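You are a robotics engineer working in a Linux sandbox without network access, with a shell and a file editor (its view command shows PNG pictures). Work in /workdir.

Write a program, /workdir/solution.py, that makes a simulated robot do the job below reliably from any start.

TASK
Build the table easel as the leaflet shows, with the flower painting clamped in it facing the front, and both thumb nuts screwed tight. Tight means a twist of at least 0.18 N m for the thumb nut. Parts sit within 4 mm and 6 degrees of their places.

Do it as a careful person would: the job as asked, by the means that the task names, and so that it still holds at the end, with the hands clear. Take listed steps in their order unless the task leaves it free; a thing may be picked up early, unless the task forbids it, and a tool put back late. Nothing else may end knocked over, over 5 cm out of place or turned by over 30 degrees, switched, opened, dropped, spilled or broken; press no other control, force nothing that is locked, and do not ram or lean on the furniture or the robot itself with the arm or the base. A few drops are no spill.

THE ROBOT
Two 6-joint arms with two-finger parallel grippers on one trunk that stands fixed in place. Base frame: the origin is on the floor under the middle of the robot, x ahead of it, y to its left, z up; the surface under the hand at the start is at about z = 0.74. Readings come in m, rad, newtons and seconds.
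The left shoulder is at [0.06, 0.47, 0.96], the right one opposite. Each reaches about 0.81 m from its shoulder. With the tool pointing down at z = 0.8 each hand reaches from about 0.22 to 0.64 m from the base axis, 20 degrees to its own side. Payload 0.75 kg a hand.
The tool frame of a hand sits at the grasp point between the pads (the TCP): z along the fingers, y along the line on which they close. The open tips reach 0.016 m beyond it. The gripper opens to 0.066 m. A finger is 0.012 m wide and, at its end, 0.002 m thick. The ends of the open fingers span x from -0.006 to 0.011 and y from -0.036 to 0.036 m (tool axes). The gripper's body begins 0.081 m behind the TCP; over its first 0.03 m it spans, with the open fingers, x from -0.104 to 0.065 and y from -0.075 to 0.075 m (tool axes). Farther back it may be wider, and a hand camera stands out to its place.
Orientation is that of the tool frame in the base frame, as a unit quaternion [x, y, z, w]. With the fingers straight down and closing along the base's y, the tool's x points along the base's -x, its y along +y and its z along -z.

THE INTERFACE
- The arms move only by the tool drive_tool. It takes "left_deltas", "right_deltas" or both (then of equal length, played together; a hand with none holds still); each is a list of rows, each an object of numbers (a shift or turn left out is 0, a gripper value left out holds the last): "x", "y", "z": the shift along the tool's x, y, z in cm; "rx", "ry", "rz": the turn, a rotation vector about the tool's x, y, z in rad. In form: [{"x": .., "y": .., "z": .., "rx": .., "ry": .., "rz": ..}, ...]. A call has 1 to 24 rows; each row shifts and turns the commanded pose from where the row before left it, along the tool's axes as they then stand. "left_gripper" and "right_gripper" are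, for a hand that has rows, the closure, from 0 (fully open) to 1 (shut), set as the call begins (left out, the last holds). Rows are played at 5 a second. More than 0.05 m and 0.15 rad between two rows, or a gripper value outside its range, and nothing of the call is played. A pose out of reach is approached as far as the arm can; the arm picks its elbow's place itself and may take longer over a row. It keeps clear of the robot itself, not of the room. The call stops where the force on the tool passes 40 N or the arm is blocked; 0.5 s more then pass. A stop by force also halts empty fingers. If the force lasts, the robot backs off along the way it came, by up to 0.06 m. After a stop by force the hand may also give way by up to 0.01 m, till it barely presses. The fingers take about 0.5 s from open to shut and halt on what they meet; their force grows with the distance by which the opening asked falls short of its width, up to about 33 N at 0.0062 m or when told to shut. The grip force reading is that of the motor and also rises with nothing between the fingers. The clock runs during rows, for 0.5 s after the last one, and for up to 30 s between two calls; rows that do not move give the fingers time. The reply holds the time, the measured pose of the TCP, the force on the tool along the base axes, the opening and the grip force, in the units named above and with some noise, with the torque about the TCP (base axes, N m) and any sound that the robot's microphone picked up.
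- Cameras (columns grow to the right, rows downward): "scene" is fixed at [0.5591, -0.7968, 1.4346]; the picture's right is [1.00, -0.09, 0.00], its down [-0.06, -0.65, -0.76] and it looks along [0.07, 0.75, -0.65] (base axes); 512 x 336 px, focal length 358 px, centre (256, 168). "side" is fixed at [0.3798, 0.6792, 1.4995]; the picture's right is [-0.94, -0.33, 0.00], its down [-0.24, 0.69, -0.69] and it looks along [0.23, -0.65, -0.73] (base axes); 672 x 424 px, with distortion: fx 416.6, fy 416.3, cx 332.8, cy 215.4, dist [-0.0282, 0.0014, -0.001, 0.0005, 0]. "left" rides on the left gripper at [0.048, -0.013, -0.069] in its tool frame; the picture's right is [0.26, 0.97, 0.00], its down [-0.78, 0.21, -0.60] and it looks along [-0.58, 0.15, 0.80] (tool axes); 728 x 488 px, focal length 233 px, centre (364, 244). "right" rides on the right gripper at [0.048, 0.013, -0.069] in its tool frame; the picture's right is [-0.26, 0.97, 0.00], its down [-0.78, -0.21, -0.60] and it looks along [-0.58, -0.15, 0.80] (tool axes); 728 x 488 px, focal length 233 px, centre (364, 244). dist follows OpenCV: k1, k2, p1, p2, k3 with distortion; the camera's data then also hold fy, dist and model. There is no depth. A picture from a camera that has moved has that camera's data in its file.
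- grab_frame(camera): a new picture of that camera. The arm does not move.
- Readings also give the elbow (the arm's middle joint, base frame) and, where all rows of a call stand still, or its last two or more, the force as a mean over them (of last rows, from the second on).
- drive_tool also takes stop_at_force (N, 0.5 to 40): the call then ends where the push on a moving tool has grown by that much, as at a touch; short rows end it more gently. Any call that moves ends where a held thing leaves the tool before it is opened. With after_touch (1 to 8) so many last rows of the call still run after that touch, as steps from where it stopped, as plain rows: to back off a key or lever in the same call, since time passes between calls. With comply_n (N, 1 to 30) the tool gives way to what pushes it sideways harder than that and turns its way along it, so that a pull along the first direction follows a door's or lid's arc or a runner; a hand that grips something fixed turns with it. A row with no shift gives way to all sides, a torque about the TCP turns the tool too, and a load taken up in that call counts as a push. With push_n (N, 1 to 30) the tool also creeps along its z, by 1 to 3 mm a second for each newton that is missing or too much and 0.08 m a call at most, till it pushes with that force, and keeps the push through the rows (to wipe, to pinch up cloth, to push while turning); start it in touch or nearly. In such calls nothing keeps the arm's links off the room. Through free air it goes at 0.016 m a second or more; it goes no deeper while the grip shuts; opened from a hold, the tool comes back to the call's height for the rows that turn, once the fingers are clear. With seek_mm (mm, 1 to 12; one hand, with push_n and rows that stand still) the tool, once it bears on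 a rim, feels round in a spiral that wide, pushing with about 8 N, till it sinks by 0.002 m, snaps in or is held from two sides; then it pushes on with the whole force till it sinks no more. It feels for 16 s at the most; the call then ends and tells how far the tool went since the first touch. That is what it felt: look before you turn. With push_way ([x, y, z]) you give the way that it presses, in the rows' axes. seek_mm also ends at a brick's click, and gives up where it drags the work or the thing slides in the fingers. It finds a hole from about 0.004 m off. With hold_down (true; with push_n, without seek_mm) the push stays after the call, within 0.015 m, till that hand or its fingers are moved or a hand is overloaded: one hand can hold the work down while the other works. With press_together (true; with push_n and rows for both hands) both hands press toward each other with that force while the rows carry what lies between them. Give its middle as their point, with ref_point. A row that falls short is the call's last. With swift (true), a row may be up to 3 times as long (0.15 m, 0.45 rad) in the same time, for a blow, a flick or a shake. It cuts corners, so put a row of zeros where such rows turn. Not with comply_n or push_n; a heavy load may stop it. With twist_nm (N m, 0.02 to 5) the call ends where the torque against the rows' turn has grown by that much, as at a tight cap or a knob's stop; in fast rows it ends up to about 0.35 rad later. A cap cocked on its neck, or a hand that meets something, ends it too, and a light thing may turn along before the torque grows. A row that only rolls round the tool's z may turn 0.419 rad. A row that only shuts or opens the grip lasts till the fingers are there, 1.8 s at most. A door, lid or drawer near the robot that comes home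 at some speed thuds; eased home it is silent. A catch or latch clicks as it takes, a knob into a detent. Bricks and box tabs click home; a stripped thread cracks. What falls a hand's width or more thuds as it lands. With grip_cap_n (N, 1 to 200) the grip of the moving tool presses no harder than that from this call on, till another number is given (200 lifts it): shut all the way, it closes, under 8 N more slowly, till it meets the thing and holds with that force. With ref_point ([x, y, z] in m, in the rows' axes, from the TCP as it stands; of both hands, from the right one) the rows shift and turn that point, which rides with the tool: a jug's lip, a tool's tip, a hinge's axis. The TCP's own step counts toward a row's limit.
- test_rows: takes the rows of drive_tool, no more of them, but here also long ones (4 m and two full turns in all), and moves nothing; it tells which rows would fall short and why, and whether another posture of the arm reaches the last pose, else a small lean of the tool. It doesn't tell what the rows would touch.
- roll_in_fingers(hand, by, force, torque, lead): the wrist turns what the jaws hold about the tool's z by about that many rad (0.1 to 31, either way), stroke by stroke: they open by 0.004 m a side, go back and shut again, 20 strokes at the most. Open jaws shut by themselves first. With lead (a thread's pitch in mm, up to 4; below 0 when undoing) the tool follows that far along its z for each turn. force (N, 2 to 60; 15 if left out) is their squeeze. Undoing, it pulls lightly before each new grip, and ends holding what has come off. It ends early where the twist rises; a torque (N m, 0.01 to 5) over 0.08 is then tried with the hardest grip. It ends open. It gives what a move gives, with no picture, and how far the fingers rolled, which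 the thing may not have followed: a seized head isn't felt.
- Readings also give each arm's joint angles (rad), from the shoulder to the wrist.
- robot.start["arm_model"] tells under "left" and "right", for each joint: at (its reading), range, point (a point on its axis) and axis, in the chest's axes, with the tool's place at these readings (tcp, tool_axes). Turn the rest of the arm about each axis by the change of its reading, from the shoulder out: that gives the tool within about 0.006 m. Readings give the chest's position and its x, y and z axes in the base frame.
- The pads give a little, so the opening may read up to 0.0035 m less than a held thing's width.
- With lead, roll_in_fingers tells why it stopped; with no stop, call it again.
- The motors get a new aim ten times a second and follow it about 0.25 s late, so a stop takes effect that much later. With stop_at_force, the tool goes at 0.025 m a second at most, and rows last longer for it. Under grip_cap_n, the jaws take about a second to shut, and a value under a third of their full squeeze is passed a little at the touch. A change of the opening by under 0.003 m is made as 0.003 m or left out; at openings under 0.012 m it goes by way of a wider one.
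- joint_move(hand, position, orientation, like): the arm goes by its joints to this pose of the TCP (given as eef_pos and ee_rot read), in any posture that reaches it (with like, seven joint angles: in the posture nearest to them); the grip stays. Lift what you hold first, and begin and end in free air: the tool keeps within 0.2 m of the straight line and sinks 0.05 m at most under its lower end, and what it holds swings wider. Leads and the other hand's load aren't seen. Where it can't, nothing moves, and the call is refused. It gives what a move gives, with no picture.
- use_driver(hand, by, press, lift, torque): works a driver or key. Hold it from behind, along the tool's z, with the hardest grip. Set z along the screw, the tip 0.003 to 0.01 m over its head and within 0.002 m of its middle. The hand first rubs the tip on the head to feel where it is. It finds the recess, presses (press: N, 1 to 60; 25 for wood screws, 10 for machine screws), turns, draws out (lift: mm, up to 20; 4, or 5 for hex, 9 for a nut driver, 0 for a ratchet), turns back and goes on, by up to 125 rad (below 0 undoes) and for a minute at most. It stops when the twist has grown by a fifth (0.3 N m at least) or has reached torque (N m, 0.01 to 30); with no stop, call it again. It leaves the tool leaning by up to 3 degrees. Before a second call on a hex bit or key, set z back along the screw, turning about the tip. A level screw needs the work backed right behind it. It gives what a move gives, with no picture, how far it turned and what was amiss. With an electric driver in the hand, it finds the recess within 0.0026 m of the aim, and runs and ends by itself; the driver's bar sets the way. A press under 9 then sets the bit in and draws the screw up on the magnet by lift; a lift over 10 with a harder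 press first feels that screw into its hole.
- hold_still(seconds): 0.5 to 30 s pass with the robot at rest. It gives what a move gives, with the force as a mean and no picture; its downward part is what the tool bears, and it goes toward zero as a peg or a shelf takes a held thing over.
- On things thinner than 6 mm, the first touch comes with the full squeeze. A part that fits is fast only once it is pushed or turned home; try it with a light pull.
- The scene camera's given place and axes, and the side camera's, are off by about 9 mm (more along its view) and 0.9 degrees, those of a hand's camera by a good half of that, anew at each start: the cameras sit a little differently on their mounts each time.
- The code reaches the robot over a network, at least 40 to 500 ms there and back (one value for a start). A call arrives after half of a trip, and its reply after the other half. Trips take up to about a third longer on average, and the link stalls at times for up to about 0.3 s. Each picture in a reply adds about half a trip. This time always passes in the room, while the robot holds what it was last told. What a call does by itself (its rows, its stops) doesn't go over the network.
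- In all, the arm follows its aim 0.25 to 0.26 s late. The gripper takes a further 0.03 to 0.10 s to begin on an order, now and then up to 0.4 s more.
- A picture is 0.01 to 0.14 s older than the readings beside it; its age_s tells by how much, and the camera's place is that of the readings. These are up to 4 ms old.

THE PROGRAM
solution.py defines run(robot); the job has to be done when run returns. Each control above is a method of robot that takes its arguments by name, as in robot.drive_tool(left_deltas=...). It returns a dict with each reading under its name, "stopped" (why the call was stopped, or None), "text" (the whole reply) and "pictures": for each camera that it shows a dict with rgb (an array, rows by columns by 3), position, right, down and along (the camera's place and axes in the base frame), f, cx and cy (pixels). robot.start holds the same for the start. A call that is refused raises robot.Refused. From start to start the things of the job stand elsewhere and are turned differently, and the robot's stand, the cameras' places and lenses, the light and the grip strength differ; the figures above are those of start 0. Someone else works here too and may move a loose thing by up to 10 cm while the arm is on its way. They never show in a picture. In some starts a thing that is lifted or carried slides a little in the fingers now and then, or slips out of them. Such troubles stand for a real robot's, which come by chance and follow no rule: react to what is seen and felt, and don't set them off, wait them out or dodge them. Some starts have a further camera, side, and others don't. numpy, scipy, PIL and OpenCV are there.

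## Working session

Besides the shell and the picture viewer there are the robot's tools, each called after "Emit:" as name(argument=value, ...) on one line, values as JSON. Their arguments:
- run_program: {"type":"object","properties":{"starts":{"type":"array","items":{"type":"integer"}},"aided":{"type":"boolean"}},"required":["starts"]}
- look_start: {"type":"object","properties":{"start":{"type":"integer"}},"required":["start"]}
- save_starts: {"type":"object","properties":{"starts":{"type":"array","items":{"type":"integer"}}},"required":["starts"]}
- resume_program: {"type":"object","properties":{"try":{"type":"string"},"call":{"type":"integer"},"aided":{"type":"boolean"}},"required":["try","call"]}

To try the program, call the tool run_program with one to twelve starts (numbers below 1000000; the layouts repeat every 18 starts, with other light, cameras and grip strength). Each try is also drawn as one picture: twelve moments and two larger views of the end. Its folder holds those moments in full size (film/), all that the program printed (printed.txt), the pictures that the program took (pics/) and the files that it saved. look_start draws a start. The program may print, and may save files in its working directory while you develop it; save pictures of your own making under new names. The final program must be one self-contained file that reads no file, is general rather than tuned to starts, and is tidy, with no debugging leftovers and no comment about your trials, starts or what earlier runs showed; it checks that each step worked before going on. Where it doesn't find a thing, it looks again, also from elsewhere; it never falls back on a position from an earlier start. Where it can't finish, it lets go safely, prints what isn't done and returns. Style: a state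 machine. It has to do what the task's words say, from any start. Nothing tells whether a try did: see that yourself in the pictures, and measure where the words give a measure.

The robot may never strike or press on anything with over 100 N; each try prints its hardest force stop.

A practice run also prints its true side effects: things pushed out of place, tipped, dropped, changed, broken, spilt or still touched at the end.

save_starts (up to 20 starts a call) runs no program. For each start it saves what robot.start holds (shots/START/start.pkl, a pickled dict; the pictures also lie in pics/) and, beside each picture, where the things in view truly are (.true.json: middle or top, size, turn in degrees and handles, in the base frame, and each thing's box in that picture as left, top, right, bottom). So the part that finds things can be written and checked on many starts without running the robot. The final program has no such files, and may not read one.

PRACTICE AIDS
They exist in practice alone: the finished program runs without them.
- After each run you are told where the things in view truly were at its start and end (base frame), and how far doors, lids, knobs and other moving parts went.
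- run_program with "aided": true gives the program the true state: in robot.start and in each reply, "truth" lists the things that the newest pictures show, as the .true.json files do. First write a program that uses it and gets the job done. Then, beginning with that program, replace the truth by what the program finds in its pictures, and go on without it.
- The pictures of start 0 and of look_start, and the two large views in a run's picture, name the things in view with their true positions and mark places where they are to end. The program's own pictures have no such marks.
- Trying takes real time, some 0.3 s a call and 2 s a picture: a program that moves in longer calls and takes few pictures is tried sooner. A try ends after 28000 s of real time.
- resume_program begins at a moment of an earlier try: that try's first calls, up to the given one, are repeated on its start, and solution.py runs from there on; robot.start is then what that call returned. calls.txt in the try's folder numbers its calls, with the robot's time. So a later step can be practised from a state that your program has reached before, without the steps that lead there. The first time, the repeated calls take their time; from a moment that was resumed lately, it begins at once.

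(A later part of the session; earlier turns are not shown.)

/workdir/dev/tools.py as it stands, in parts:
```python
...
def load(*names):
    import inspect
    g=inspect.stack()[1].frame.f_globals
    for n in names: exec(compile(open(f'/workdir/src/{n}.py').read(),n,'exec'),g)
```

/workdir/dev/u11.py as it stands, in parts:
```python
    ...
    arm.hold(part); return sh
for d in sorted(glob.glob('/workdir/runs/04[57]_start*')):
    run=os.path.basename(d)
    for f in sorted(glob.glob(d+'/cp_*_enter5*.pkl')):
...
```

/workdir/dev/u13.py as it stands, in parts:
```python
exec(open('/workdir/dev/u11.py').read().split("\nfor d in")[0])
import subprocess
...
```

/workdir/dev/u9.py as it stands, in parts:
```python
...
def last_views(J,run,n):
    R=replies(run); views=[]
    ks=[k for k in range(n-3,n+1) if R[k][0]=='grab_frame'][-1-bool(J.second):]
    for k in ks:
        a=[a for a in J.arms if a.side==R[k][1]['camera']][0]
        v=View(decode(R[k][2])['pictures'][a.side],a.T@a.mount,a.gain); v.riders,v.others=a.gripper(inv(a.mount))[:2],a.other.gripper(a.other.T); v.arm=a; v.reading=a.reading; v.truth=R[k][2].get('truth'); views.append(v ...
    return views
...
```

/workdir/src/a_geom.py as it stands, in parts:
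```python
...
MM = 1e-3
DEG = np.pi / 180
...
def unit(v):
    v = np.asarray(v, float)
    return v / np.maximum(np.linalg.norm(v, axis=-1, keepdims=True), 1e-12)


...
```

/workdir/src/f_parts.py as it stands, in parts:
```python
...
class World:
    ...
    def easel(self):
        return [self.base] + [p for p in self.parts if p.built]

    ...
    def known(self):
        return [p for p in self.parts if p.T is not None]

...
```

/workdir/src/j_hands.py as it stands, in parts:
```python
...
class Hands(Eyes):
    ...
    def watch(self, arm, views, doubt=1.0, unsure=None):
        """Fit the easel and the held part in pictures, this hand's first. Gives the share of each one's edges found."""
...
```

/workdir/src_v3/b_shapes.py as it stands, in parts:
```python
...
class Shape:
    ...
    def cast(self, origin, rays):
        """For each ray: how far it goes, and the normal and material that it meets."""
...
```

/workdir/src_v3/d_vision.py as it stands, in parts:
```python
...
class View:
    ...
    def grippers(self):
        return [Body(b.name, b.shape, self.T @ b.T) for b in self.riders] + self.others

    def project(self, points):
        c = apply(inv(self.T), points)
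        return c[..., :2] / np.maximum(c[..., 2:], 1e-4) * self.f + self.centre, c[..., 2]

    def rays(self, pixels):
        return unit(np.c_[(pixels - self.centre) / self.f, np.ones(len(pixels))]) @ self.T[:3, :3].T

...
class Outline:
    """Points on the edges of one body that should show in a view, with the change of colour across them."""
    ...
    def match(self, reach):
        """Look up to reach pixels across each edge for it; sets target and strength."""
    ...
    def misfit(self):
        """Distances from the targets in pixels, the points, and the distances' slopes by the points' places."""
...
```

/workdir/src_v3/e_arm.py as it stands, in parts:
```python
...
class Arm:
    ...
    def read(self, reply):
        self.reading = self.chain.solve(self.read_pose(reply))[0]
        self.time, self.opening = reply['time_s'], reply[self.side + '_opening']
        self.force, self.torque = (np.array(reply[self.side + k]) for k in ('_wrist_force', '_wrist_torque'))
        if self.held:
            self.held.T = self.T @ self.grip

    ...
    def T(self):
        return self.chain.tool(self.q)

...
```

```bash
cd /workdir && grep -E " in |see|==" runs/049_start49/log.txt | sed 's/  */ /g' | cut -c1-110 | head -64; echo; awk -F'[][]' '$2>=309 && $2<=360' runs/048_start49/log.txt | sed 's/  */ /g' | cut -c1-80 | head -30
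```

```text
[217] == enter1 t=527
[218] in 49.4 [ 0.9 -1.2 48.7 0.1 0. -0.1] [-0.8 -1.4 -0.4] [0. 0. 0.]
[219] in 46.7 [ 0. -1. 46.8 -0.3 0.1 0.1] [0.9 0.7 1.2] [0. 0. 0.]
[220] in 44.8 [-0.4 -0.4 44.6 -0.1 0.1 -0.1] [-1.3 -1.2 0.1] [0. 0. 0.]
[221] in 42.6 [-0.5 -0.7 42.9 -0.1 0.1 -0.1] [0.7 1. 0.5] [0. 0. 0.]
[222] in 40.9 [-0.1 0.9 42. 0.2 -0.1 0.1] [ 0.4 -0.4 1.8] [ 0.1 -0.2 0. ]
[223] in 38.0 [ 1. 0. 41.8 0.1 -0.3 -0. ] [-1.5 0.2 3.5] [-0.2 -0.4 0. ]
[224] in 35.8 [ 1.5 -0.1 41.8 -0.1 -0.4 0.2] [0.3 1.3 3.9] [-1. -0.7 -0. ]
[225] in 33.8 [ 2.8 0.4 42.2 0.1 -0.9 0.1] [1.2 1.7 4.4] [-2.9 -1.9 -0. ]
[227] see [ 1.1 0.8 41.4 -0.1 -0.2 0.3] ba78/284 up87/263 up87/197 21.1
[229] in 45.1 [ 0.3 0. 47.4 0. -0.2 0.1] [-2.2 -2.7 1. ] [-0. -0. -0.]
[230] in 45.4 [ 2.1 0.8 48.6 0.2 -0.6 0.1] [0.7 0. 1. ] [-0. -0. -0.]
[231] in 46.6 [-1.3 0.2 44.5 0.1 0.2 0.2] [-3.1 -3.1 -0.9] [-0. -0. -0.]
[233] in 46.2 [ 0.9 2.4 50.5 -0.1 -0.3 0.2] [3.4 3.2 0.3] [-0. -0. -0.]
[234] in 48.2 [ 0.7 -0.6 48.7 -0. -0.1 -0.1] [ 2.6 3.7 -0.1] [-0. -0. -0.]
[235] in 46.7 [-1.8 0.1 44.3 0.1 0.5 0. ] [-0.5 -0.7 -1. ] [-0. -0. -0.]
[238] see [-2.2 -1.2 45.3 -0.3 0.5 0. ] ba78/283 up85/268 up82/197 21.1
[239] in 43.3 [-1. -0.2 41. -0.1 0.2 -0.1] [0.7 1. 1.1] [-0. -0. -0.]
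[240] in 39.0 [ 0.2 -0.3 40.7 -0. -0. 0. ] [-1.1 -0.6 2.5] [-0. -0. -0.]
[241] in 36.7 [ 2.9 0.7 40.6 0. -0.8 0.2] [-0.9 -1.2 4.9] [-1.9 -1.5 -0. ]
[242] in 34.6 [ 1.9 0.8 40.6 0.3 -0.7 -0.1] [5.1 3.9 1.5] [-2.9 -2.5 0. ]
[243] in 32.6 [ 0.7 0.7 40.7 0.1 -1. 0.3] [4.1 4.7 1.7] [-3.1 -2.9 0. ]
[245] see [ 0.1 0.4 40.3 -0. -0.8 0. ] ba79/281 up87/271 up86/192 21.1
[247] in 45.7 [-1.2 -0.3 43.2 0.1 0.2 -0.2] [1.5 0.6 0.6] [-0. -0. 0.]
[251] see [-0. -0.3 47.2 -0.1 -0.1 0.1] ba76/290 up85/267 up82/198 21.1
[252] in 45.2 [-0.5 -0.3 41. 0.1 0.3 -0.1] [-4.8 -4.4 -0.5] [-0. -0. 0.]
[253] in 39.0 [ 1.9 0.2 40.5 0.1 -0.5 0.1] [0.7 1.2 3.1] [-1.1 -0.7 -0. ]
[254] in 36.5 [ 0.2 -0.7 40.4 -0. -0.5 -0.1] [4.7 4.5 0.3] [-1.2 -0.6 -0. ]
[255] in 34.4 [ 0.8 0.1 40.6 0.2 -0.6 -0. ] [-5. -5.1 2.3] [-1.4 -0.7 -0. ]
[256] in 32.6 [ 1.5 0.2 40.7 0.1 -0.8 0.1] [1.7 0.5 4.2] [-2.1 -1.2 -0. ]
[258] see [ 1.9 0.5 40.2 0.1 -0.8 0.2] ba77/283 up86/267 up88/196 21.1
[260] in 44.6 [ 0.5 0.4 45.8 -0. -0.5 0.3] [0.2 0.3 0.7] [-0. -0. -0.]
[261] in 43.8 [-0.6 -0.6 40.8 -0.1 0.2 -0.1] [-4. -3.2 -1.1] [-0. -0. -0.]
[262] in 38.8 [-0. 0.4 40. 0.2 0. -0. ] [ 0. -0.4 2.2] [-0. -0. -0.]
[263] in 36.0 [ 0.8 0.5 40. 0. -0.3 0.1] [-0.7 -1.2 2.6] [-0.2 -0.3 0. ]
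[264] in 34.0 [ 1.5 1.1 40. 0.1 -0.4 0.1] [-2.2 -2.5 4. ] [-0.8 -1.4 0. ]
[265] in 32.0 [ 2.6 1.3 39.8 0.1 -0.7 0.2] [-0.4 0.4 4.5] [-2.2 -3.2 0. ]
[267] see [ 1.9 1.2 39.9 0.2 -0.4 0.2] ba79/280 up86/260 up87/201 21.1
[269] in 45.6 [ 0.4 1. 45.5 0.2 0. 0.1] [-1.6 -1.1 0.5] [-0. -0. 0.]
[270] in 43.5 [-0.9 0.3 42.8 -0. 0.1 0. ] [1.3 0.5 0.3] [-0. -0. 0.]
[271] in 40.8 [-0.7 0.7 41.3 0.2 0.1 -0.1] [-0.4 0.2 0.4] [-0. -0. 0.]
[272] in 39.3 [-0.7 0.5 40.2 0.2 0.1 -0.1] [-0.6 -0.6 1.5] [ 0.3 -0.1 0. ]
[273] in 38.2 [ 0.7 0.3 40.1 0.1 0. -0. ] [-3.9 -3.6 2. ] [ 0.2 -0.2 0. ]
[274] in 36.1 [ 2.1 0.5 40.2 -0. -0.4 0.1] [-0.2 0.2 3.4] [-1. -1.1 -0. ]
[275] in 34.2 [ 2.6 0.2 40. 0.1 -0.7 0. ] [4.9 4.8 0.8] [-2.8 -2.1 -0. ]
[276] in 32.0 [ 2.3 -0.1 40. 0.4 -1.1 -0.3] [3.4 3.8 1.2] [-4.4 -2.7 -0. ]
[278] see [ 2.5 0.3 39.8 0.5 -1.2 -0.4] ba81/282 up86/266 up85/188 21.1
[281] see [ 2.5 -1.1 55.6 -0.3 -0.3 0. ] ba76/286 up83/255 up87/206 21.1
[282] in 51.6 [ 2.3 -0.3 55.2 0.1 -0.3 -0.4] [ 2.2 4.1 -1.2] [-0. -0. -0.]
[283] in 51.3 [-1.8 0.3 47.5 -0. 0.2 0.2] [ 4. 4.3 -2.8] [-0. -0. -0.]
[284] in 45.5 [ 2.5 0.7 49.4 0.1 -0.6 0.2] [-0.2 -0.5 0.2] [-0. -0. -0.]
[285] in 47.4 [-1.8 0.2 44.9 -0.2 0.4 0. ] [-4.8 -4.2 -1. ] [-0. -0. -0.]
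[287] in 44.5 [ 0.1 0.5 45.4 0. 0. 0. ] [0.5 0.6 1.2] [-0. -0. -0.]
[288] in 43.4 [-0.1 0.4 43.9 -0. 0.1 -0.1] [1. 0.4 0.9] [-0. -0. -0.]
[289] in 41.9 [ 1.2 0.6 43.5 0. -0.3 0.2] [1.5 2.7 3.9] [-0.5 -0.6 0. ]
[290] in 39.5 [ 2.8 0.4 43.4 0.1 -0.6 0.3] [2.3 2.4 5.2] [-2.3 -1.8 0. ]
[291] in 37.4 [-0.8 -0.5 43.1 0.3 -0.9 0.1] [4.5 5.6 1.2] [-2.1 -1.5 0. ]
[292] in 35.1 [-0.7 -0.4 43.3 0.2 -0.9 0.3] [-3.1 -2. 4.3] [-2.1 -1.4 0. ]
[294] see [-2.3 0.6 41. 0.5 -1.1 0.1] ba78/289 up87/277 up86/186 21.1
[296] in 46.0 [-1. -0.2 47.5 0. 0.1 -0. ] [-1.7 -2.2 -0.5] [-0. -0. 0.]
[297] in 45.5 [ 2.7 1.6 46.3 0.3 -0.7 0.2] [ 1.3 1.7 -0.4] [-0. -0. 0.]
[298] in 44.3 [-1.6 -0.3 42.9 0.1 0.2 -0.3] [-4. -3.6 0.2] [-0. -0. 0.]
[301] see [-0.8 -4.6 46.1 -0.5 0.1 0.2] ba79/289 up86/269 up80/192 21.1
[302] in 44.1 [-1.7 -0.6 41.7 -0.3 0.2 -0. ] [-4.2 -4.7 0.4] [-0. -0. 0.]

[309] see [-0.9 -2.6 32.2 -0.4 0.8 -0.3] ba76/288 up85/254 up91/199 21.1
[309] == insert1 t=628
[310] in 29.2 [-1.2 -2.6 26.3 -0.5 0.3 0.3] [ 5.1 3.2 -1.3]
[311] in 21.3 [ 0.3 -2. 23. -0.2 -0.2 0.1] [ 0.9 -0.8 1.8]
[312] in 17.0 [-0.1 -1.9 17.9 -0.1 0.1 -0. ] [-2.9 -4.4 1.3]
[313] in 11.9 [ 2.3 -1.5 14.4 -0. -0.6 -0.1] [ 0.6 -1.2 2.3]
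[314] in 8.4 [ 2.7 -1.2 11.7 -0. -0.5 -0.1] [-3. -3.1 3.7]
[315] in 3.7 [ 4.8 -1.7 11.3 -0.2 -1.1 -0.2] [ 0.1 -1.5 4.5]
[316] in 1.3 [ 3.6 -1.4 10.4 -0.3 -0.8 0.1] [-1.3 -3.3 5.9]
[317] in -1.6 [ 5.4 -0.9 10.1 -0.1 -1.2 0. ] [-1.4 -3.4 8.2]
[318] in -1.9 [ 5.3 -1.1 9.8 -0.2 -1.2 -0. ] [-0.4 -3.2 7.1]
[320] see [-1.1 -3. 10.2 -1.1 1.4 0.2] ba77/278 up80/253 up87/205 21.1
[321] in -1.8 [ 6.2 -1.6 9.4 -0.3 -1.4 -0.3] [-2.1 -3.4 7.3]
[322] in -2.6 [ 6.3 -1.5 9. -0.2 -1.4 -0.1] [-3. -3.6 6.9]
[323] in -3.0 [ 5.7 -1.5 8.8 -0.1 -1.2 -0.2] [-1.4 -4.3 5.7]
[325] see [-1.1 -2.5 8.8 -0.5 1.5 -0.3] ba79/281 up82/250 up88/207 21.3
[326] in -3.0 [ 5.1 -2.5 7.5 -0.2 -1.1 -0.3] [-2.9 -3.2 6.8]
[327] in -3.0 [ 4.8 -2.4 7.3 -0.2 -0.9 -0.4] [-4.5 -5.3 6.8]
[328] in -3.0 [ 4.7 -2.3 7.1 -0.2 -0.9 -0.3] [-3.7 -5.6 6.3]
[330] see [-0.9 -2.5 8. -0.1 1.4 -0.3] ba80/281 up81/251 up87/212 21.3
[331] in -3.0 [ 5.6 -2.4 7.9 -0. -1.2 -0.5] [-3.3 -3.6 5.3]
[332] in 10.9 [-0. -3.7 7.4 -0.6 0.1 -0.1] [ 5.2 2.9 -3.7]
[333] in 4.4 [ 1.1 -4.6 6.8 -0.5 -0.4 -0.3] [-4.6 -7. 2.6]
[334] in 1.8 [ 1.8 -4.7 6.8 -0.4 -0.4 -0.3] [-6.4 -7.8 4.4]
[335] in -0.2 [ 3.6 -4.4 7. -0.4 -0.5 -0.4] [-6.9 -6.9 6. ]
[336] in -2.0 [ 5.4 -4.1 7.1 -0.2 -1. -0.4] [-1.7 -3.8 6.2]
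[337] in -3.0 [ 5.4 -4.2 7. -0.3 -1. -0.4] [-2.2 -4.3 6.7]
[338] in -3.0 [ 5.3 -4.1 6.7 -0.3 -1. -0.3] [-2.9 -3.9 6.8]
[339] in -3.0 [ 5.2 -4.3 6.6 -0.4 -1. -0.3] [-2.8 -4.1 7. ]
[341] see [ 0.2 -3.1 6.3 -0.1 0.4 -0.1] ba79/279 up83/253 up87/220 21.3
```

```bash
cd /workdir && cat src/b_shapes.py | sed -n 1,100p; cat > dev/u14.py <<'E'
exec(open('/workdir/dev/u11.py').read().split("\nfor d in")[0])
R={}
for d in sorted(glob.glob('/workdir/runs/048_start*')):
    run=os.path.basename(d)
    for f in sorted(glob.glob(d+'/cp_*_enter[0-9]@*.pkl')):
        n=int(os.path.basename(f)[3:7]); J=get(run,n); V=last_views(J,run,n); J.watch(J.arm,V); K=J.world.known()
        for v in V:
          for b in J.world.easel()+[J.part]:
            o=Outline(v,b,K)
            if len(o)<6: continue
            o.match(2); r,places,_=o.misfit(); px,depth=v.project(places)
            w=[cast(K+v.grippers(),v.T[:3,3],v.rays(px+s*o.normal))[3]==K.index(b) for s in (-0.4,0.4)]
            sign=w[0].astype(int)-w[1]   # +1: normal points outward
            ok=(sign!=0)&(o.strength>0)&(abs(r)<1.5)
            sight=unit(places-v.T[:3,3])@b.T[:3,:3]; diag=np.arctan2(abs(sight[:,1]),abs(sight[:,0]))/DEG
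            R.setdefault(b.name+('*' if b is J.part else ''),[]).append(np.c_[-r*sign,depth,diag,o.points/MM,np.full(len(r),n)][ok])
pickle.dump(R,open('/tmp/res.pkl','wb'))
for k,a in sorted(R.items()):
    a=np.vstack(a); s=''
    for lo,hi in ((0.03,0.08),(0.08,0.12),(0.12,0.17),(0.17,0.3)):
        m=(a[:,1]>lo)&(a[:,1]<hi); s+=' | %5.2fpx %5.2fmm %5d'%(a[m,0].mean(),(a[m,0]*a[m,1]/233/MM).mean(),m.sum()) if m.sum()>20 else ' |'+' '*22
    print('%-11s'%k,s)
E
python dev/u14.py 2>&1 | grep -v hold
```

```text
# ---------------------------------------------------------------- solids

WOOD, BOARD, TABLE, BLACK, RED, STEEL, HOLE, WHITE, KNOB, UNKNOWN = range(10)
COLOURS = np.array([[205, 162, 112], [80, 59, 45], [120, 120, 120], [40, 38, 36], [185, 50, 52], [140, 133, 128],
                    [45, 31, 20], [260, 245, 235], [66, 64, 65], [140, 135, 130]], float)


class Solid:
    """A convex piece of one material, from its corners in mm."""

    def __init__(self, corners, material, lines=True):
        v = np.asarray(corners, float) * MM
        eq = ConvexHull(v).equations
        planes = eq[np.unique(np.round(eq, 5), axis=0, return_index=True)[1]]
        on = np.abs(v @ planes[:, :3].T + planes[:, 3]) < 1e-6
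        self.corners, self.planes, self.material, self.edges = v, planes, material, []
        for a in range(len(v) if lines else 0):
            for b in range(a):
                both = np.flatnonzero(on[a] & on[b])
                if len(both) == 2:
                    self.edges.append((v[a], v[b], planes[both[0], :3], planes[both[1], :3]))


def box(x, y, z, material=WOOD):
    return Solid([(a, b, c) for a in x for b in y for c in z], material)


def stack(levels, material=WOOD):
    """A bar along z from rows of (z, half x, half y)."""
    return Solid([(a * hx, b * hy, z) for z, hx, hy in levels for a in (-1, 1) for b in (-1, 1)], material)


def rod(levels, material, at=(0, 0), axis=2, sides=20):
    """A round piece from rows of (place along the axis, radius)."""
    a = np.arange(sides) * 2 * np.pi / sides
    rings = [np.c_[at[0] + r * np.cos(a), at[1] + r * np.sin(a), np.full(sides, h)] for h, r in levels]
    return Solid(np.roll(np.vstack(rings), axis + 1, axis=1), material)


class Shape:
    """A union of solids, with points along its edges."""

    def __init__(self, solids, step=1.0 * MM):
        self.solids = solids
        self.planes = np.vstack([s.planes for s in solids])
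        sizes = [len(s.planes) for s in solids]
        self.first = np.cumsum([0] + sizes[:-1])
        self.owner = np.repeat(np.arange(len(solids)), sizes)
        self.material = np.array([s.material for s in solids])
        self.corners = np.vstack([s.corners for s in solids])
        self.low, self.high = self.corners.min(0), self.corners.max(0)
        self.edges = np.array([e for s in solids for e in s.edges]).reshape(-1, 4, 3)
        counts = np.ceil(np.linalg.norm(self.edges[:, 1] - self.edges[:, 0], axis=1) / step).astype(int)
        self.edge = np.repeat(np.arange(len(counts)), counts)
        self.share = np.concatenate([(np.arange(n) + 0.5) / n for n in counts] + [[]])
        e = self.edges[self.edge]
        self.points = e[:, 0] + self.share[:, None] * (e[:, 1] - e[:, 0])
        self.steps = (e[:, 1] - e[:, 0]) / counts[self.edge, None]
        self.normals = e[:, 2:]
        self.smooth = np.sum(e[:, 2] * e[:, 3], axis=1) > 0.88
        self.hull = self.points[np.unique(np.round(self.points / (10 * MM)), axis=0, return_index=True)[1]]

    def cast(self, origin, rays):
        """For each ray: how far it goes, and the normal and material that it meets."""
        far, normal, material = np.full(len(rays), np.inf), np.zeros((len(rays), 3)), np.zeros(len(rays), int)
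        safe = np.where(np.abs(rays) < 1e-9, 1e-9, rays)
        a, b = (self.low - origin) / safe, (self.high - origin) / safe
        near = np.flatnonzero(np.maximum(np.minimum(a, b).max(1), 0) <= np.maximum(a, b).min(1))
        if len(near):
            slope = rays[near] @ self.planes[:, :3].T
            slope[np.abs(slope) < 1e-9] = 1e-9
            t = -(self.planes[:, :3] @ origin + self.planes[:, 3]) / slope
            entering = np.where(slope < 0, t, -np.inf)
            enter = np.maximum.reduceat(entering, self.first, axis=1)
            leave = np.minimum.reduceat(np.where(slope > 0, t, np.inf), self.first, axis=1)
            enter[(enter > leave) | (enter < 0)] = np.inf
            solid = enter.argmin(1)
            face = np.where(self.owner == solid[:, None], entering, -np.inf).argmax(1)
            far[near], normal[near], material[near] = enter.min(1), self.planes[face, :3], self.material[solid]
        return far, normal, material

    def distance(self, points):
        """A lower bound of each point's distance, below 0 inside."""
        d = points @ self.planes[:, :3].T + self.planes[:, 3]
        return np.maximum.reduceat(d, self.first, axis=1).min(1)


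class Body:
    """A shape at a pose; T is None while nobody knows where it is."""

    def __init__(self, name, shape, T=None):
        self.name, self.shape, self.T = name, shape, T

    def middle(self):
        return apply(self.T, (self.shape.low + self.shape.high) / 2)

    def corners(self):
        return apply(self.T, self.shape.corners)
base         | -0.16px -0.05mm    92 | -0.03px -0.01mm   513 | -0.15px -0.10mm  1395 | -0.09px -0.09mm  4193
clamp        | -0.00px  0.00mm   246 | -0.07px -0.03mm   859 | -0.06px -0.04mm  1150 |  0.00px  0.00mm   180
clamp*       | -0.07px -0.02mm   769 | -0.16px -0.06mm   584 | -0.14px -0.08mm    79 | -0.01px  0.00mm    33
head rail    | -0.24px -0.07mm   181 | -0.10px -0.04mm   815 | -0.07px -0.04mm   427 | -0.19px -0.14mm    57
head rail*   | -0.19px -0.05mm   217 | -0.06px -0.03mm   925 | -0.03px -0.01mm   204 | -0.04px -0.03mm    54
ledge        |                       |  0.02px  0.01mm   204 | -0.13px -0.08mm   360 | -0.12px -0.11mm   828
ledge*       | -0.04px -0.01mm   925 | -0.09px -0.04mm   312 | -0.02px -0.01mm   240 | -0.07px -0.07mm    81
painting     | -0.09px -0.03mm    48 |  0.01px  0.01mm   353 |  0.06px  0.04mm  1015 |  0.18px  0.15mm   328
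painting*    | -0.09px -0.03mm   170 | -0.08px -0.03mm  1206 | -0.06px -0.04mm   173 |  0.06px  0.05mm    63
stop pin     | -0.15px -0.04mm    61 | -0.12px -0.06mm   175 | -0.09px -0.05mm   153 | -0.29px -0.29mm   184
stop pin*    |                       |  0.06px  0.03mm   596 |  0.12px  0.07mm   114 |  0.24px  0.18mm    55
thumb nut    |  0.00px  0.01mm   139 |  0.13px  0.05mm   272 |  0.14px  0.08mm   129 |                      
thumb nut*   |  0.01px  0.00mm   221 |  0.09px  0.03mm  1101 |  0.06px  0.04mm   261 |                      
upright      | -0.03px -0.01mm   852 | -0.14px -0.06mm  4536 | -0.18px -0.11mm  3502 | -0.14px -0.13mm  1729
upright*     |  0.01px  0.00mm  1321 | -0.02px -0.01mm  1202 | -0.13px -0.08mm   504 | -0.05px -0.05mm   690
```

```bash
cd /workdir && python - <<'E'
import pickle,numpy as np
R=pickle.load(open('/tmp/res.pkl','rb'))
for k in ('upright','upright*'):
  a=np.vstack(R[k]); a=a[(a[:,5]>45)&(a[:,5]<222)&(abs(a[:,4])>10.9)]
  for lo,hi in ((0.04,0.11),(0.11,0.16),(0.16,0.3)):
    print(k,lo,end=' ')
    for d0 in range(0,90,15):
        m=(a[:,1]>lo)&(a[:,1]<hi)&(a[:,2]>d0)&(a[:,2]<=d0+15)
        print('%5.2f(%4d)'%((a[m,0]*a[m,1]/0.233).mean() if m.sum() else 0,m.sum()),end=' ')
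    print()
a=np.vstack(R['upright'])
for name,m in (('top taper',(a[:,5]>225.4)&(a[:,5]<231.9)),('top',abs(a[:,5]-232)<.05),('stud',(a[:,5]>232.1)&(a[:,5]<253.4)),('stud top',a[:,5]>253.4)): print(name,(a[m,0]*a[m,1]/0.233).mean().round(2),m.sum())
a=np.vstack(R['upright*'])
for name,m in (('foot',a[:,5]<0.05),('chamfer',(a[:,5]>0.05)&(a[:,5]<2.95)),('ring',abs(a[:,5]-3)<.05),('low',(a[:,5]>3.1)&(a[:,5]<40))): print(name,(a[m,0]*a[m,1]/0.233).mean().round(2),m.sum())
E
```

```text
upright 0.04  0.04(  56) -0.06( 606) -0.05( 837) -0.08( 799) -0.05( 843) -0.03( 296) 
upright 0.11 -0.05( 349) -0.04( 457) -0.15( 507) -0.16(1349) -0.10( 945) -0.07( 163) 
upright 0.16 -0.11( 448) -0.13( 111) -0.20( 163) -0.18( 388) -0.13( 299) -0.09( 564) 
upright* 0.04 -0.03( 740)  0.02( 717)  0.04(  41)  0.01( 100) -0.01( 220)  0.01( 185) 
upright* 0.11 -0.05( 125) -0.06( 184) -0.07(   7) -0.11(  18) -0.04(  55) -0.02(  52) 
upright* 0.16 -0.15(   3) -0.31(   4) -0.13(   1) -0.15(   2) -0.09( 169) -0.03( 287) 
top taper -0.02 399
top 0.12 216
stud 0.01 187
stud top 0.03 46
foot -0.03 19
chamfer -0.07 35
ring 0.03 44
low -0.04 504
```

```bash
cd /workdir && ls && cat dev/stop.txt && wc -l src/*.py
```

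```text
__pycache__
dev
pics
runs
shots
solution.py
src
src_old1
src_old2
src_v1
src_v2
src_v3
start0
v
3 take2
    87 src/a_geom.py
   100 src/b_shapes.py
    68 src/c_kin.py
   194 src/d_vision.py
   327 src/e_arm.py
   194 src/f_parts.py
   325 src/g_search.py
   189 src/h_look.py
   180 src/i_plan.py
   100 src/j_hands.py
   325 src/k_place.py
   178 src/l_fasten.py
   239 src/m_job.py
  2506 total
```

```bash
cd /workdir && cat src/a_geom.py src/b_shapes.py src/c_kin.py
```

```text
from copy import copy
from functools import cached_property
from itertools import islice

import cv2
import numpy as np
from scipy.optimize import least_squares
from scipy.spatial import ConvexHull
from scipy.spatial.distance import cdist
from scipy.spatial.transform import Rotation

MM = 1e-3
DEG = np.pi / 180
X, Y, Z = np.eye(3)


# ---------------------------------------------------------------- geometry

def unit(v):
    v = np.asarray(v, float)
    return v / np.maximum(np.linalg.norm(v, axis=-1, keepdims=True), 1e-12)


def norm(v):
    return float(np.linalg.norm(v))


def capped(v, most):
    return unit(v) * min(norm(v), most)


def ramp(x, zero, one):
    return np.clip((x - zero) / (one - zero), 0, 1)


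def rot(w):
    return cv2.Rodrigues(np.asarray(w, float))[0]


def rotvec(R):
    return Rotation.from_matrix(R).as_rotvec()


def pose(p=(0, 0, 0), R=np.eye(3)):
    T = np.eye(4)
    T[:3, :3], T[:3, 3] = R, p
    return T


def turn(axis, angle):
    return pose(R=rot(np.asarray(axis, float) * angle))


def inv(T):
    return pose(-T[:3, :3].T @ T[:3, 3], T[:3, :3].T)


def tidy(T):
    """T without the rounding errors that long chains of products gather."""
    return pose(T[:3, 3], Rotation.from_matrix(T[:3, :3]).as_matrix())


def apply(T, points):
    return np.asarray(points, float) @ T[:3, :3].T + T[:3, 3]


def shifted(T, d):
    """T moved by d, given in the outer frame."""
    return pose(T[:3, 3] + d, T[:3, :3])


def nudged(T, d):
    """T moved by d[:3] and turned about its own origin by d[3:], in the outer frame."""
    return pose(T[:3, 3] + d[:3], rot(d[3:]) @ T[:3, :3])


def gap(A, B):
    """The nudge that takes B to A."""
    return np.r_[A[:3, 3] - B[:3, 3], rotvec(A[:3, :3] @ B[:3, :3].T)]


def heading(v):
    return float(np.arctan2(v[1], v[0]))


def wrap(a):
    return (a + np.pi) % (2 * np.pi) - np.pi


# ---------------------------------------------------------------- solids

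WOOD, BOARD, TABLE, BLACK, RED, STEEL, HOLE, WHITE, KNOB, UNKNOWN = range(10)
COLOURS = np.array([[205, 162, 112], [80, 59, 45], [120, 120, 120], [40, 38, 36], [185, 50, 52], [140, 133, 128],
                    [45, 31, 20], [260, 245, 235], [66, 64, 65], [140, 135, 130]], float)


class Solid:
    """A convex piece of one material, from its corners in mm."""

    def __init__(self, corners, material, lines=True):
        v = np.asarray(corners, float) * MM
        eq = ConvexHull(v).equations
        planes = eq[np.unique(np.round(eq, 5), axis=0, return_index=True)[1]]
        on = np.abs(v @ planes[:, :3].T + planes[:, 3]) < 1e-6
        self.corners, self.planes, self.material, self.edges = v, planes, material, []
        for a in range(len(v) if lines else 0):
            for b in range(a):
                both = np.flatnonzero(on[a] & on[b])
                if len(both) == 2:
                    self.edges.append((v[a], v[b], planes[both[0], :3], planes[both[1], :3]))


def box(x, y, z, material=WOOD):
    return Solid([(a, b, c) for a in x for b in y for c in z], material)


def stack(levels, material=WOOD):
    """A bar along z from rows of (z, half x, half y)."""
    return Solid([(a * hx, b * hy, z) for z, hx, hy in levels for a in (-1, 1) for b in (-1, 1)], material)


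def rod(levels, material, at=(0, 0), axis=2, sides=20):
    """A round piece from rows of (place along the axis, radius)."""
    a = np.arange(sides) * 2 * np.pi / sides
    rings = [np.c_[at[0] + r * np.cos(a), at[1] + r * np.sin(a), np.full(sides, h)] for h, r in levels]
    return Solid(np.roll(np.vstack(rings), axis + 1, axis=1), material)


class Shape:
    """A union of solids, with points along its edges."""

    def __init__(self, solids, step=1.0 * MM):
        self.solids = solids
        self.planes = np.vstack([s.planes for s in solids])
        sizes = [len(s.planes) for s in solids]
        self.first = np.cumsum([0] + sizes[:-1])
        self.owner = np.repeat(np.arange(len(solids)), sizes)
        self.material = np.array([s.material for s in solids])
        self.corners = np.vstack([s.corners for s in solids])
        self.low, self.high = self.corners.min(0), self.corners.max(0)
        self.edges = np.array([e for s in solids for e in s.edges]).reshape(-1, 4, 3)
        counts = np.ceil(np.linalg.norm(self.edges[:, 1] - self.edges[:, 0], axis=1) / step).astype(int)
        self.edge = np.repeat(np.arange(len(counts)), counts)
        self.share = np.concatenate([(np.arange(n) + 0.5) / n for n in counts] + [[]])
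        e = self.edges[self.edge]
        self.points = e[:, 0] + self.share[:, None] * (e[:, 1] - e[:, 0])
        self.steps = (e[:, 1] - e[:, 0]) / counts[self.edge, None]
        self.normals = e[:, 2:]
        self.smooth = np.sum(e[:, 2] * e[:, 3], axis=1) > 0.88
        self.hull = self.points[np.unique(np.round(self.points / (10 * MM)), axis=0, return_index=True)[1]]

    def cast(self, origin, rays):
        """For each ray: how far it goes, and the normal and material that it meets."""
        far, normal, material = np.full(len(rays), np.inf), np.zeros((len(rays), 3)), np.zeros(len(rays), int)
        safe = np.where(np.abs(rays) < 1e-9, 1e-9, rays)
        a, b = (self.low - origin) / safe, (self.high - origin) / safe
        near = np.flatnonzero(np.maximum(np.minimum(a, b).max(1), 0) <= np.maximum(a, b).min(1))
        if len(near):
            slope = rays[near] @ self.planes[:, :3].T
            slope[np.abs(slope) < 1e-9] = 1e-9
            t = -(self.planes[:, :3] @ origin + self.planes[:, 3]) / slope
            entering = np.where(slope < 0, t, -np.inf)
            enter = np.maximum.reduceat(entering, self.first, axis=1)
            leave = np.minimum.reduceat(np.where(slope > 0, t, np.inf), self.first, axis=1)
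            enter[(enter > leave) | (enter < 0)] = np.inf
            solid = enter.argmin(1)
            face = np.where(self.owner == solid[:, None], entering, -np.inf).argmax(1)
            far[near], normal[near], material[near] = enter.min(1), self.planes[face, :3], self.material[solid]
        return far, normal, material

    def distance(self, points):
        """A lower bound of each point's distance, below 0 inside."""
        d = points @ self.planes[:, :3].T + self.planes[:, 3]
        return np.maximum.reduceat(d, self.first, axis=1).min(1)


class Body:
    """A shape at a pose; T is None while nobody knows where it is."""

    def __init__(self, name, shape, T=None):
        self.name, self.shape, self.T = name, shape, T

    def middle(self):
        return apply(self.T, (self.shape.low + self.shape.high) / 2)

    def corners(self):
        return apply(self.T, self.shape.corners)


# ---------------------------------------------------------------- an arm's kinematics

def about(axis, angle):
    """Rotation matrices about a coordinate axis for an array of angles."""
    i, j = (axis + 1) % 3, (axis + 2) % 3
    R = np.zeros(np.shape(angle) + (3, 3))
    R[..., axis, axis] = 1
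    R[..., i, i] = R[..., j, j] = np.cos(angle)
    R[..., j, i] = np.sin(angle)
    R[..., i, j] = -np.sin(angle)
    return R


class Chain:
    """Waist, shoulder, elbow, forearm roll, wrist pitch and wrist roll, as the robot's arm model gives them."""

    USED = [0, 1, 3, 4, 5, 6]

    def __init__(self, model, chest):
        at, limits, point, axis = (np.array(model[k])[self.USED] for k in ('at', 'range', 'point', 'axis'))
        tool = np.array(model['tool_axes']).T
        upper, fore = point[2] - point[1], point[4] - point[2]
        self.shoulder = point[1] + chest
        self.upper, self.fore, self.hand = norm(upper), norm(fore), norm(model['tcp'] - point[4])
        self.sign = np.sign([axis[0, 2], 1, 1, axis[3] @ fore, 1, axis[5] @ tool[:, 2]])
        self.low, self.high = np.sort(limits * self.sign[:, None]).T + np.outer([1, -1], [5, 1.5, 2, 9, 6, 7]) * DEG
        self.low[2], self.low[4] = 0.5, 12 * DEG
        self.crook = np.arctan2(upper[:2] @ unit(fore[:2]), upper[2]) - at[1]
        self.flange = np.eye(3)
        self.flange = np.round(self.tool(at * self.sign)[:3, :3].T @ tool)

    def joints(self, q):
        """The places of the elbow and the wrist, and the forearm's axes."""
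        waist = about(2, q[..., 0])
        forearm = waist @ about(1, q[..., 1] + q[..., 2])
        elbow = self.shoulder + self.upper * (waist @ about(1, q[..., 1] + self.crook))[..., 2]
        return elbow, elbow + self.fore * forearm[..., 2], forearm

    def tool(self, q):
        _, wrist, forearm = self.joints(q)
        T = np.zeros(q.shape[:-1] + (4, 4))
        T[..., :3, :3] = forearm @ about(2, q[..., 3]) @ about(1, q[..., 4]) @ about(2, q[..., 5]) @ self.flange
        T[..., :3, 3], T[..., 3, 3] = wrist + self.hand * T[..., :3, 2], 1
        return T

    def jacobian(self, q, point):
        """How a point that rides on the tool shifts and turns with each joint."""
        elbow, wrist, forearm = self.joints(q)
        axes = np.array([Z, forearm[:, 1], forearm[:, 1], forearm[:, 2], forearm @ about(2, q[3])[:, 1],
                         self.tool(q)[:3, 2]])
        centres = np.array([self.shoulder, self.shoulder, elbow, wrist, wrist, wrist])
        return np.vstack([np.cross(axes, point - centres).T, axes.T])

    def solve(self, T):
        """Joint angles for tool poses, and how far inside their limits they lie (below 0: out of reach)."""
        w = T[..., :3, 3] - self.hand * T[..., :3, 2] - self.shoulder
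        span = np.linalg.norm(w, axis=-1)
        cosine = (span ** 2 - self.upper ** 2 - self.fore ** 2) / (2 * self.upper * self.fore)
        bend = np.arccos(np.clip(cosine, -1, 1))
        lean = np.arctan2(np.hypot(w[..., 0], w[..., 1]), w[..., 2])
        lean = lean - np.arctan2(self.fore * np.sin(bend), self.upper + self.fore * np.cos(bend))
        waist = np.arctan2(w[..., 1], w[..., 0])
        R = about(1, -lean - bend) @ about(2, -waist) @ T[..., :3, :3] @ self.flange.T
        q = np.stack([waist, lean - self.crook, bend + self.crook, np.arctan2(R[..., 1, 2], R[..., 0, 2]),
                      np.arccos(np.clip(R[..., 2, 2], -1, 1)), np.arctan2(R[..., 2, 1], -R[..., 2, 0])], axis=-1)
        return q, np.minimum(q - self.low, self.high - q).min(-1)
```

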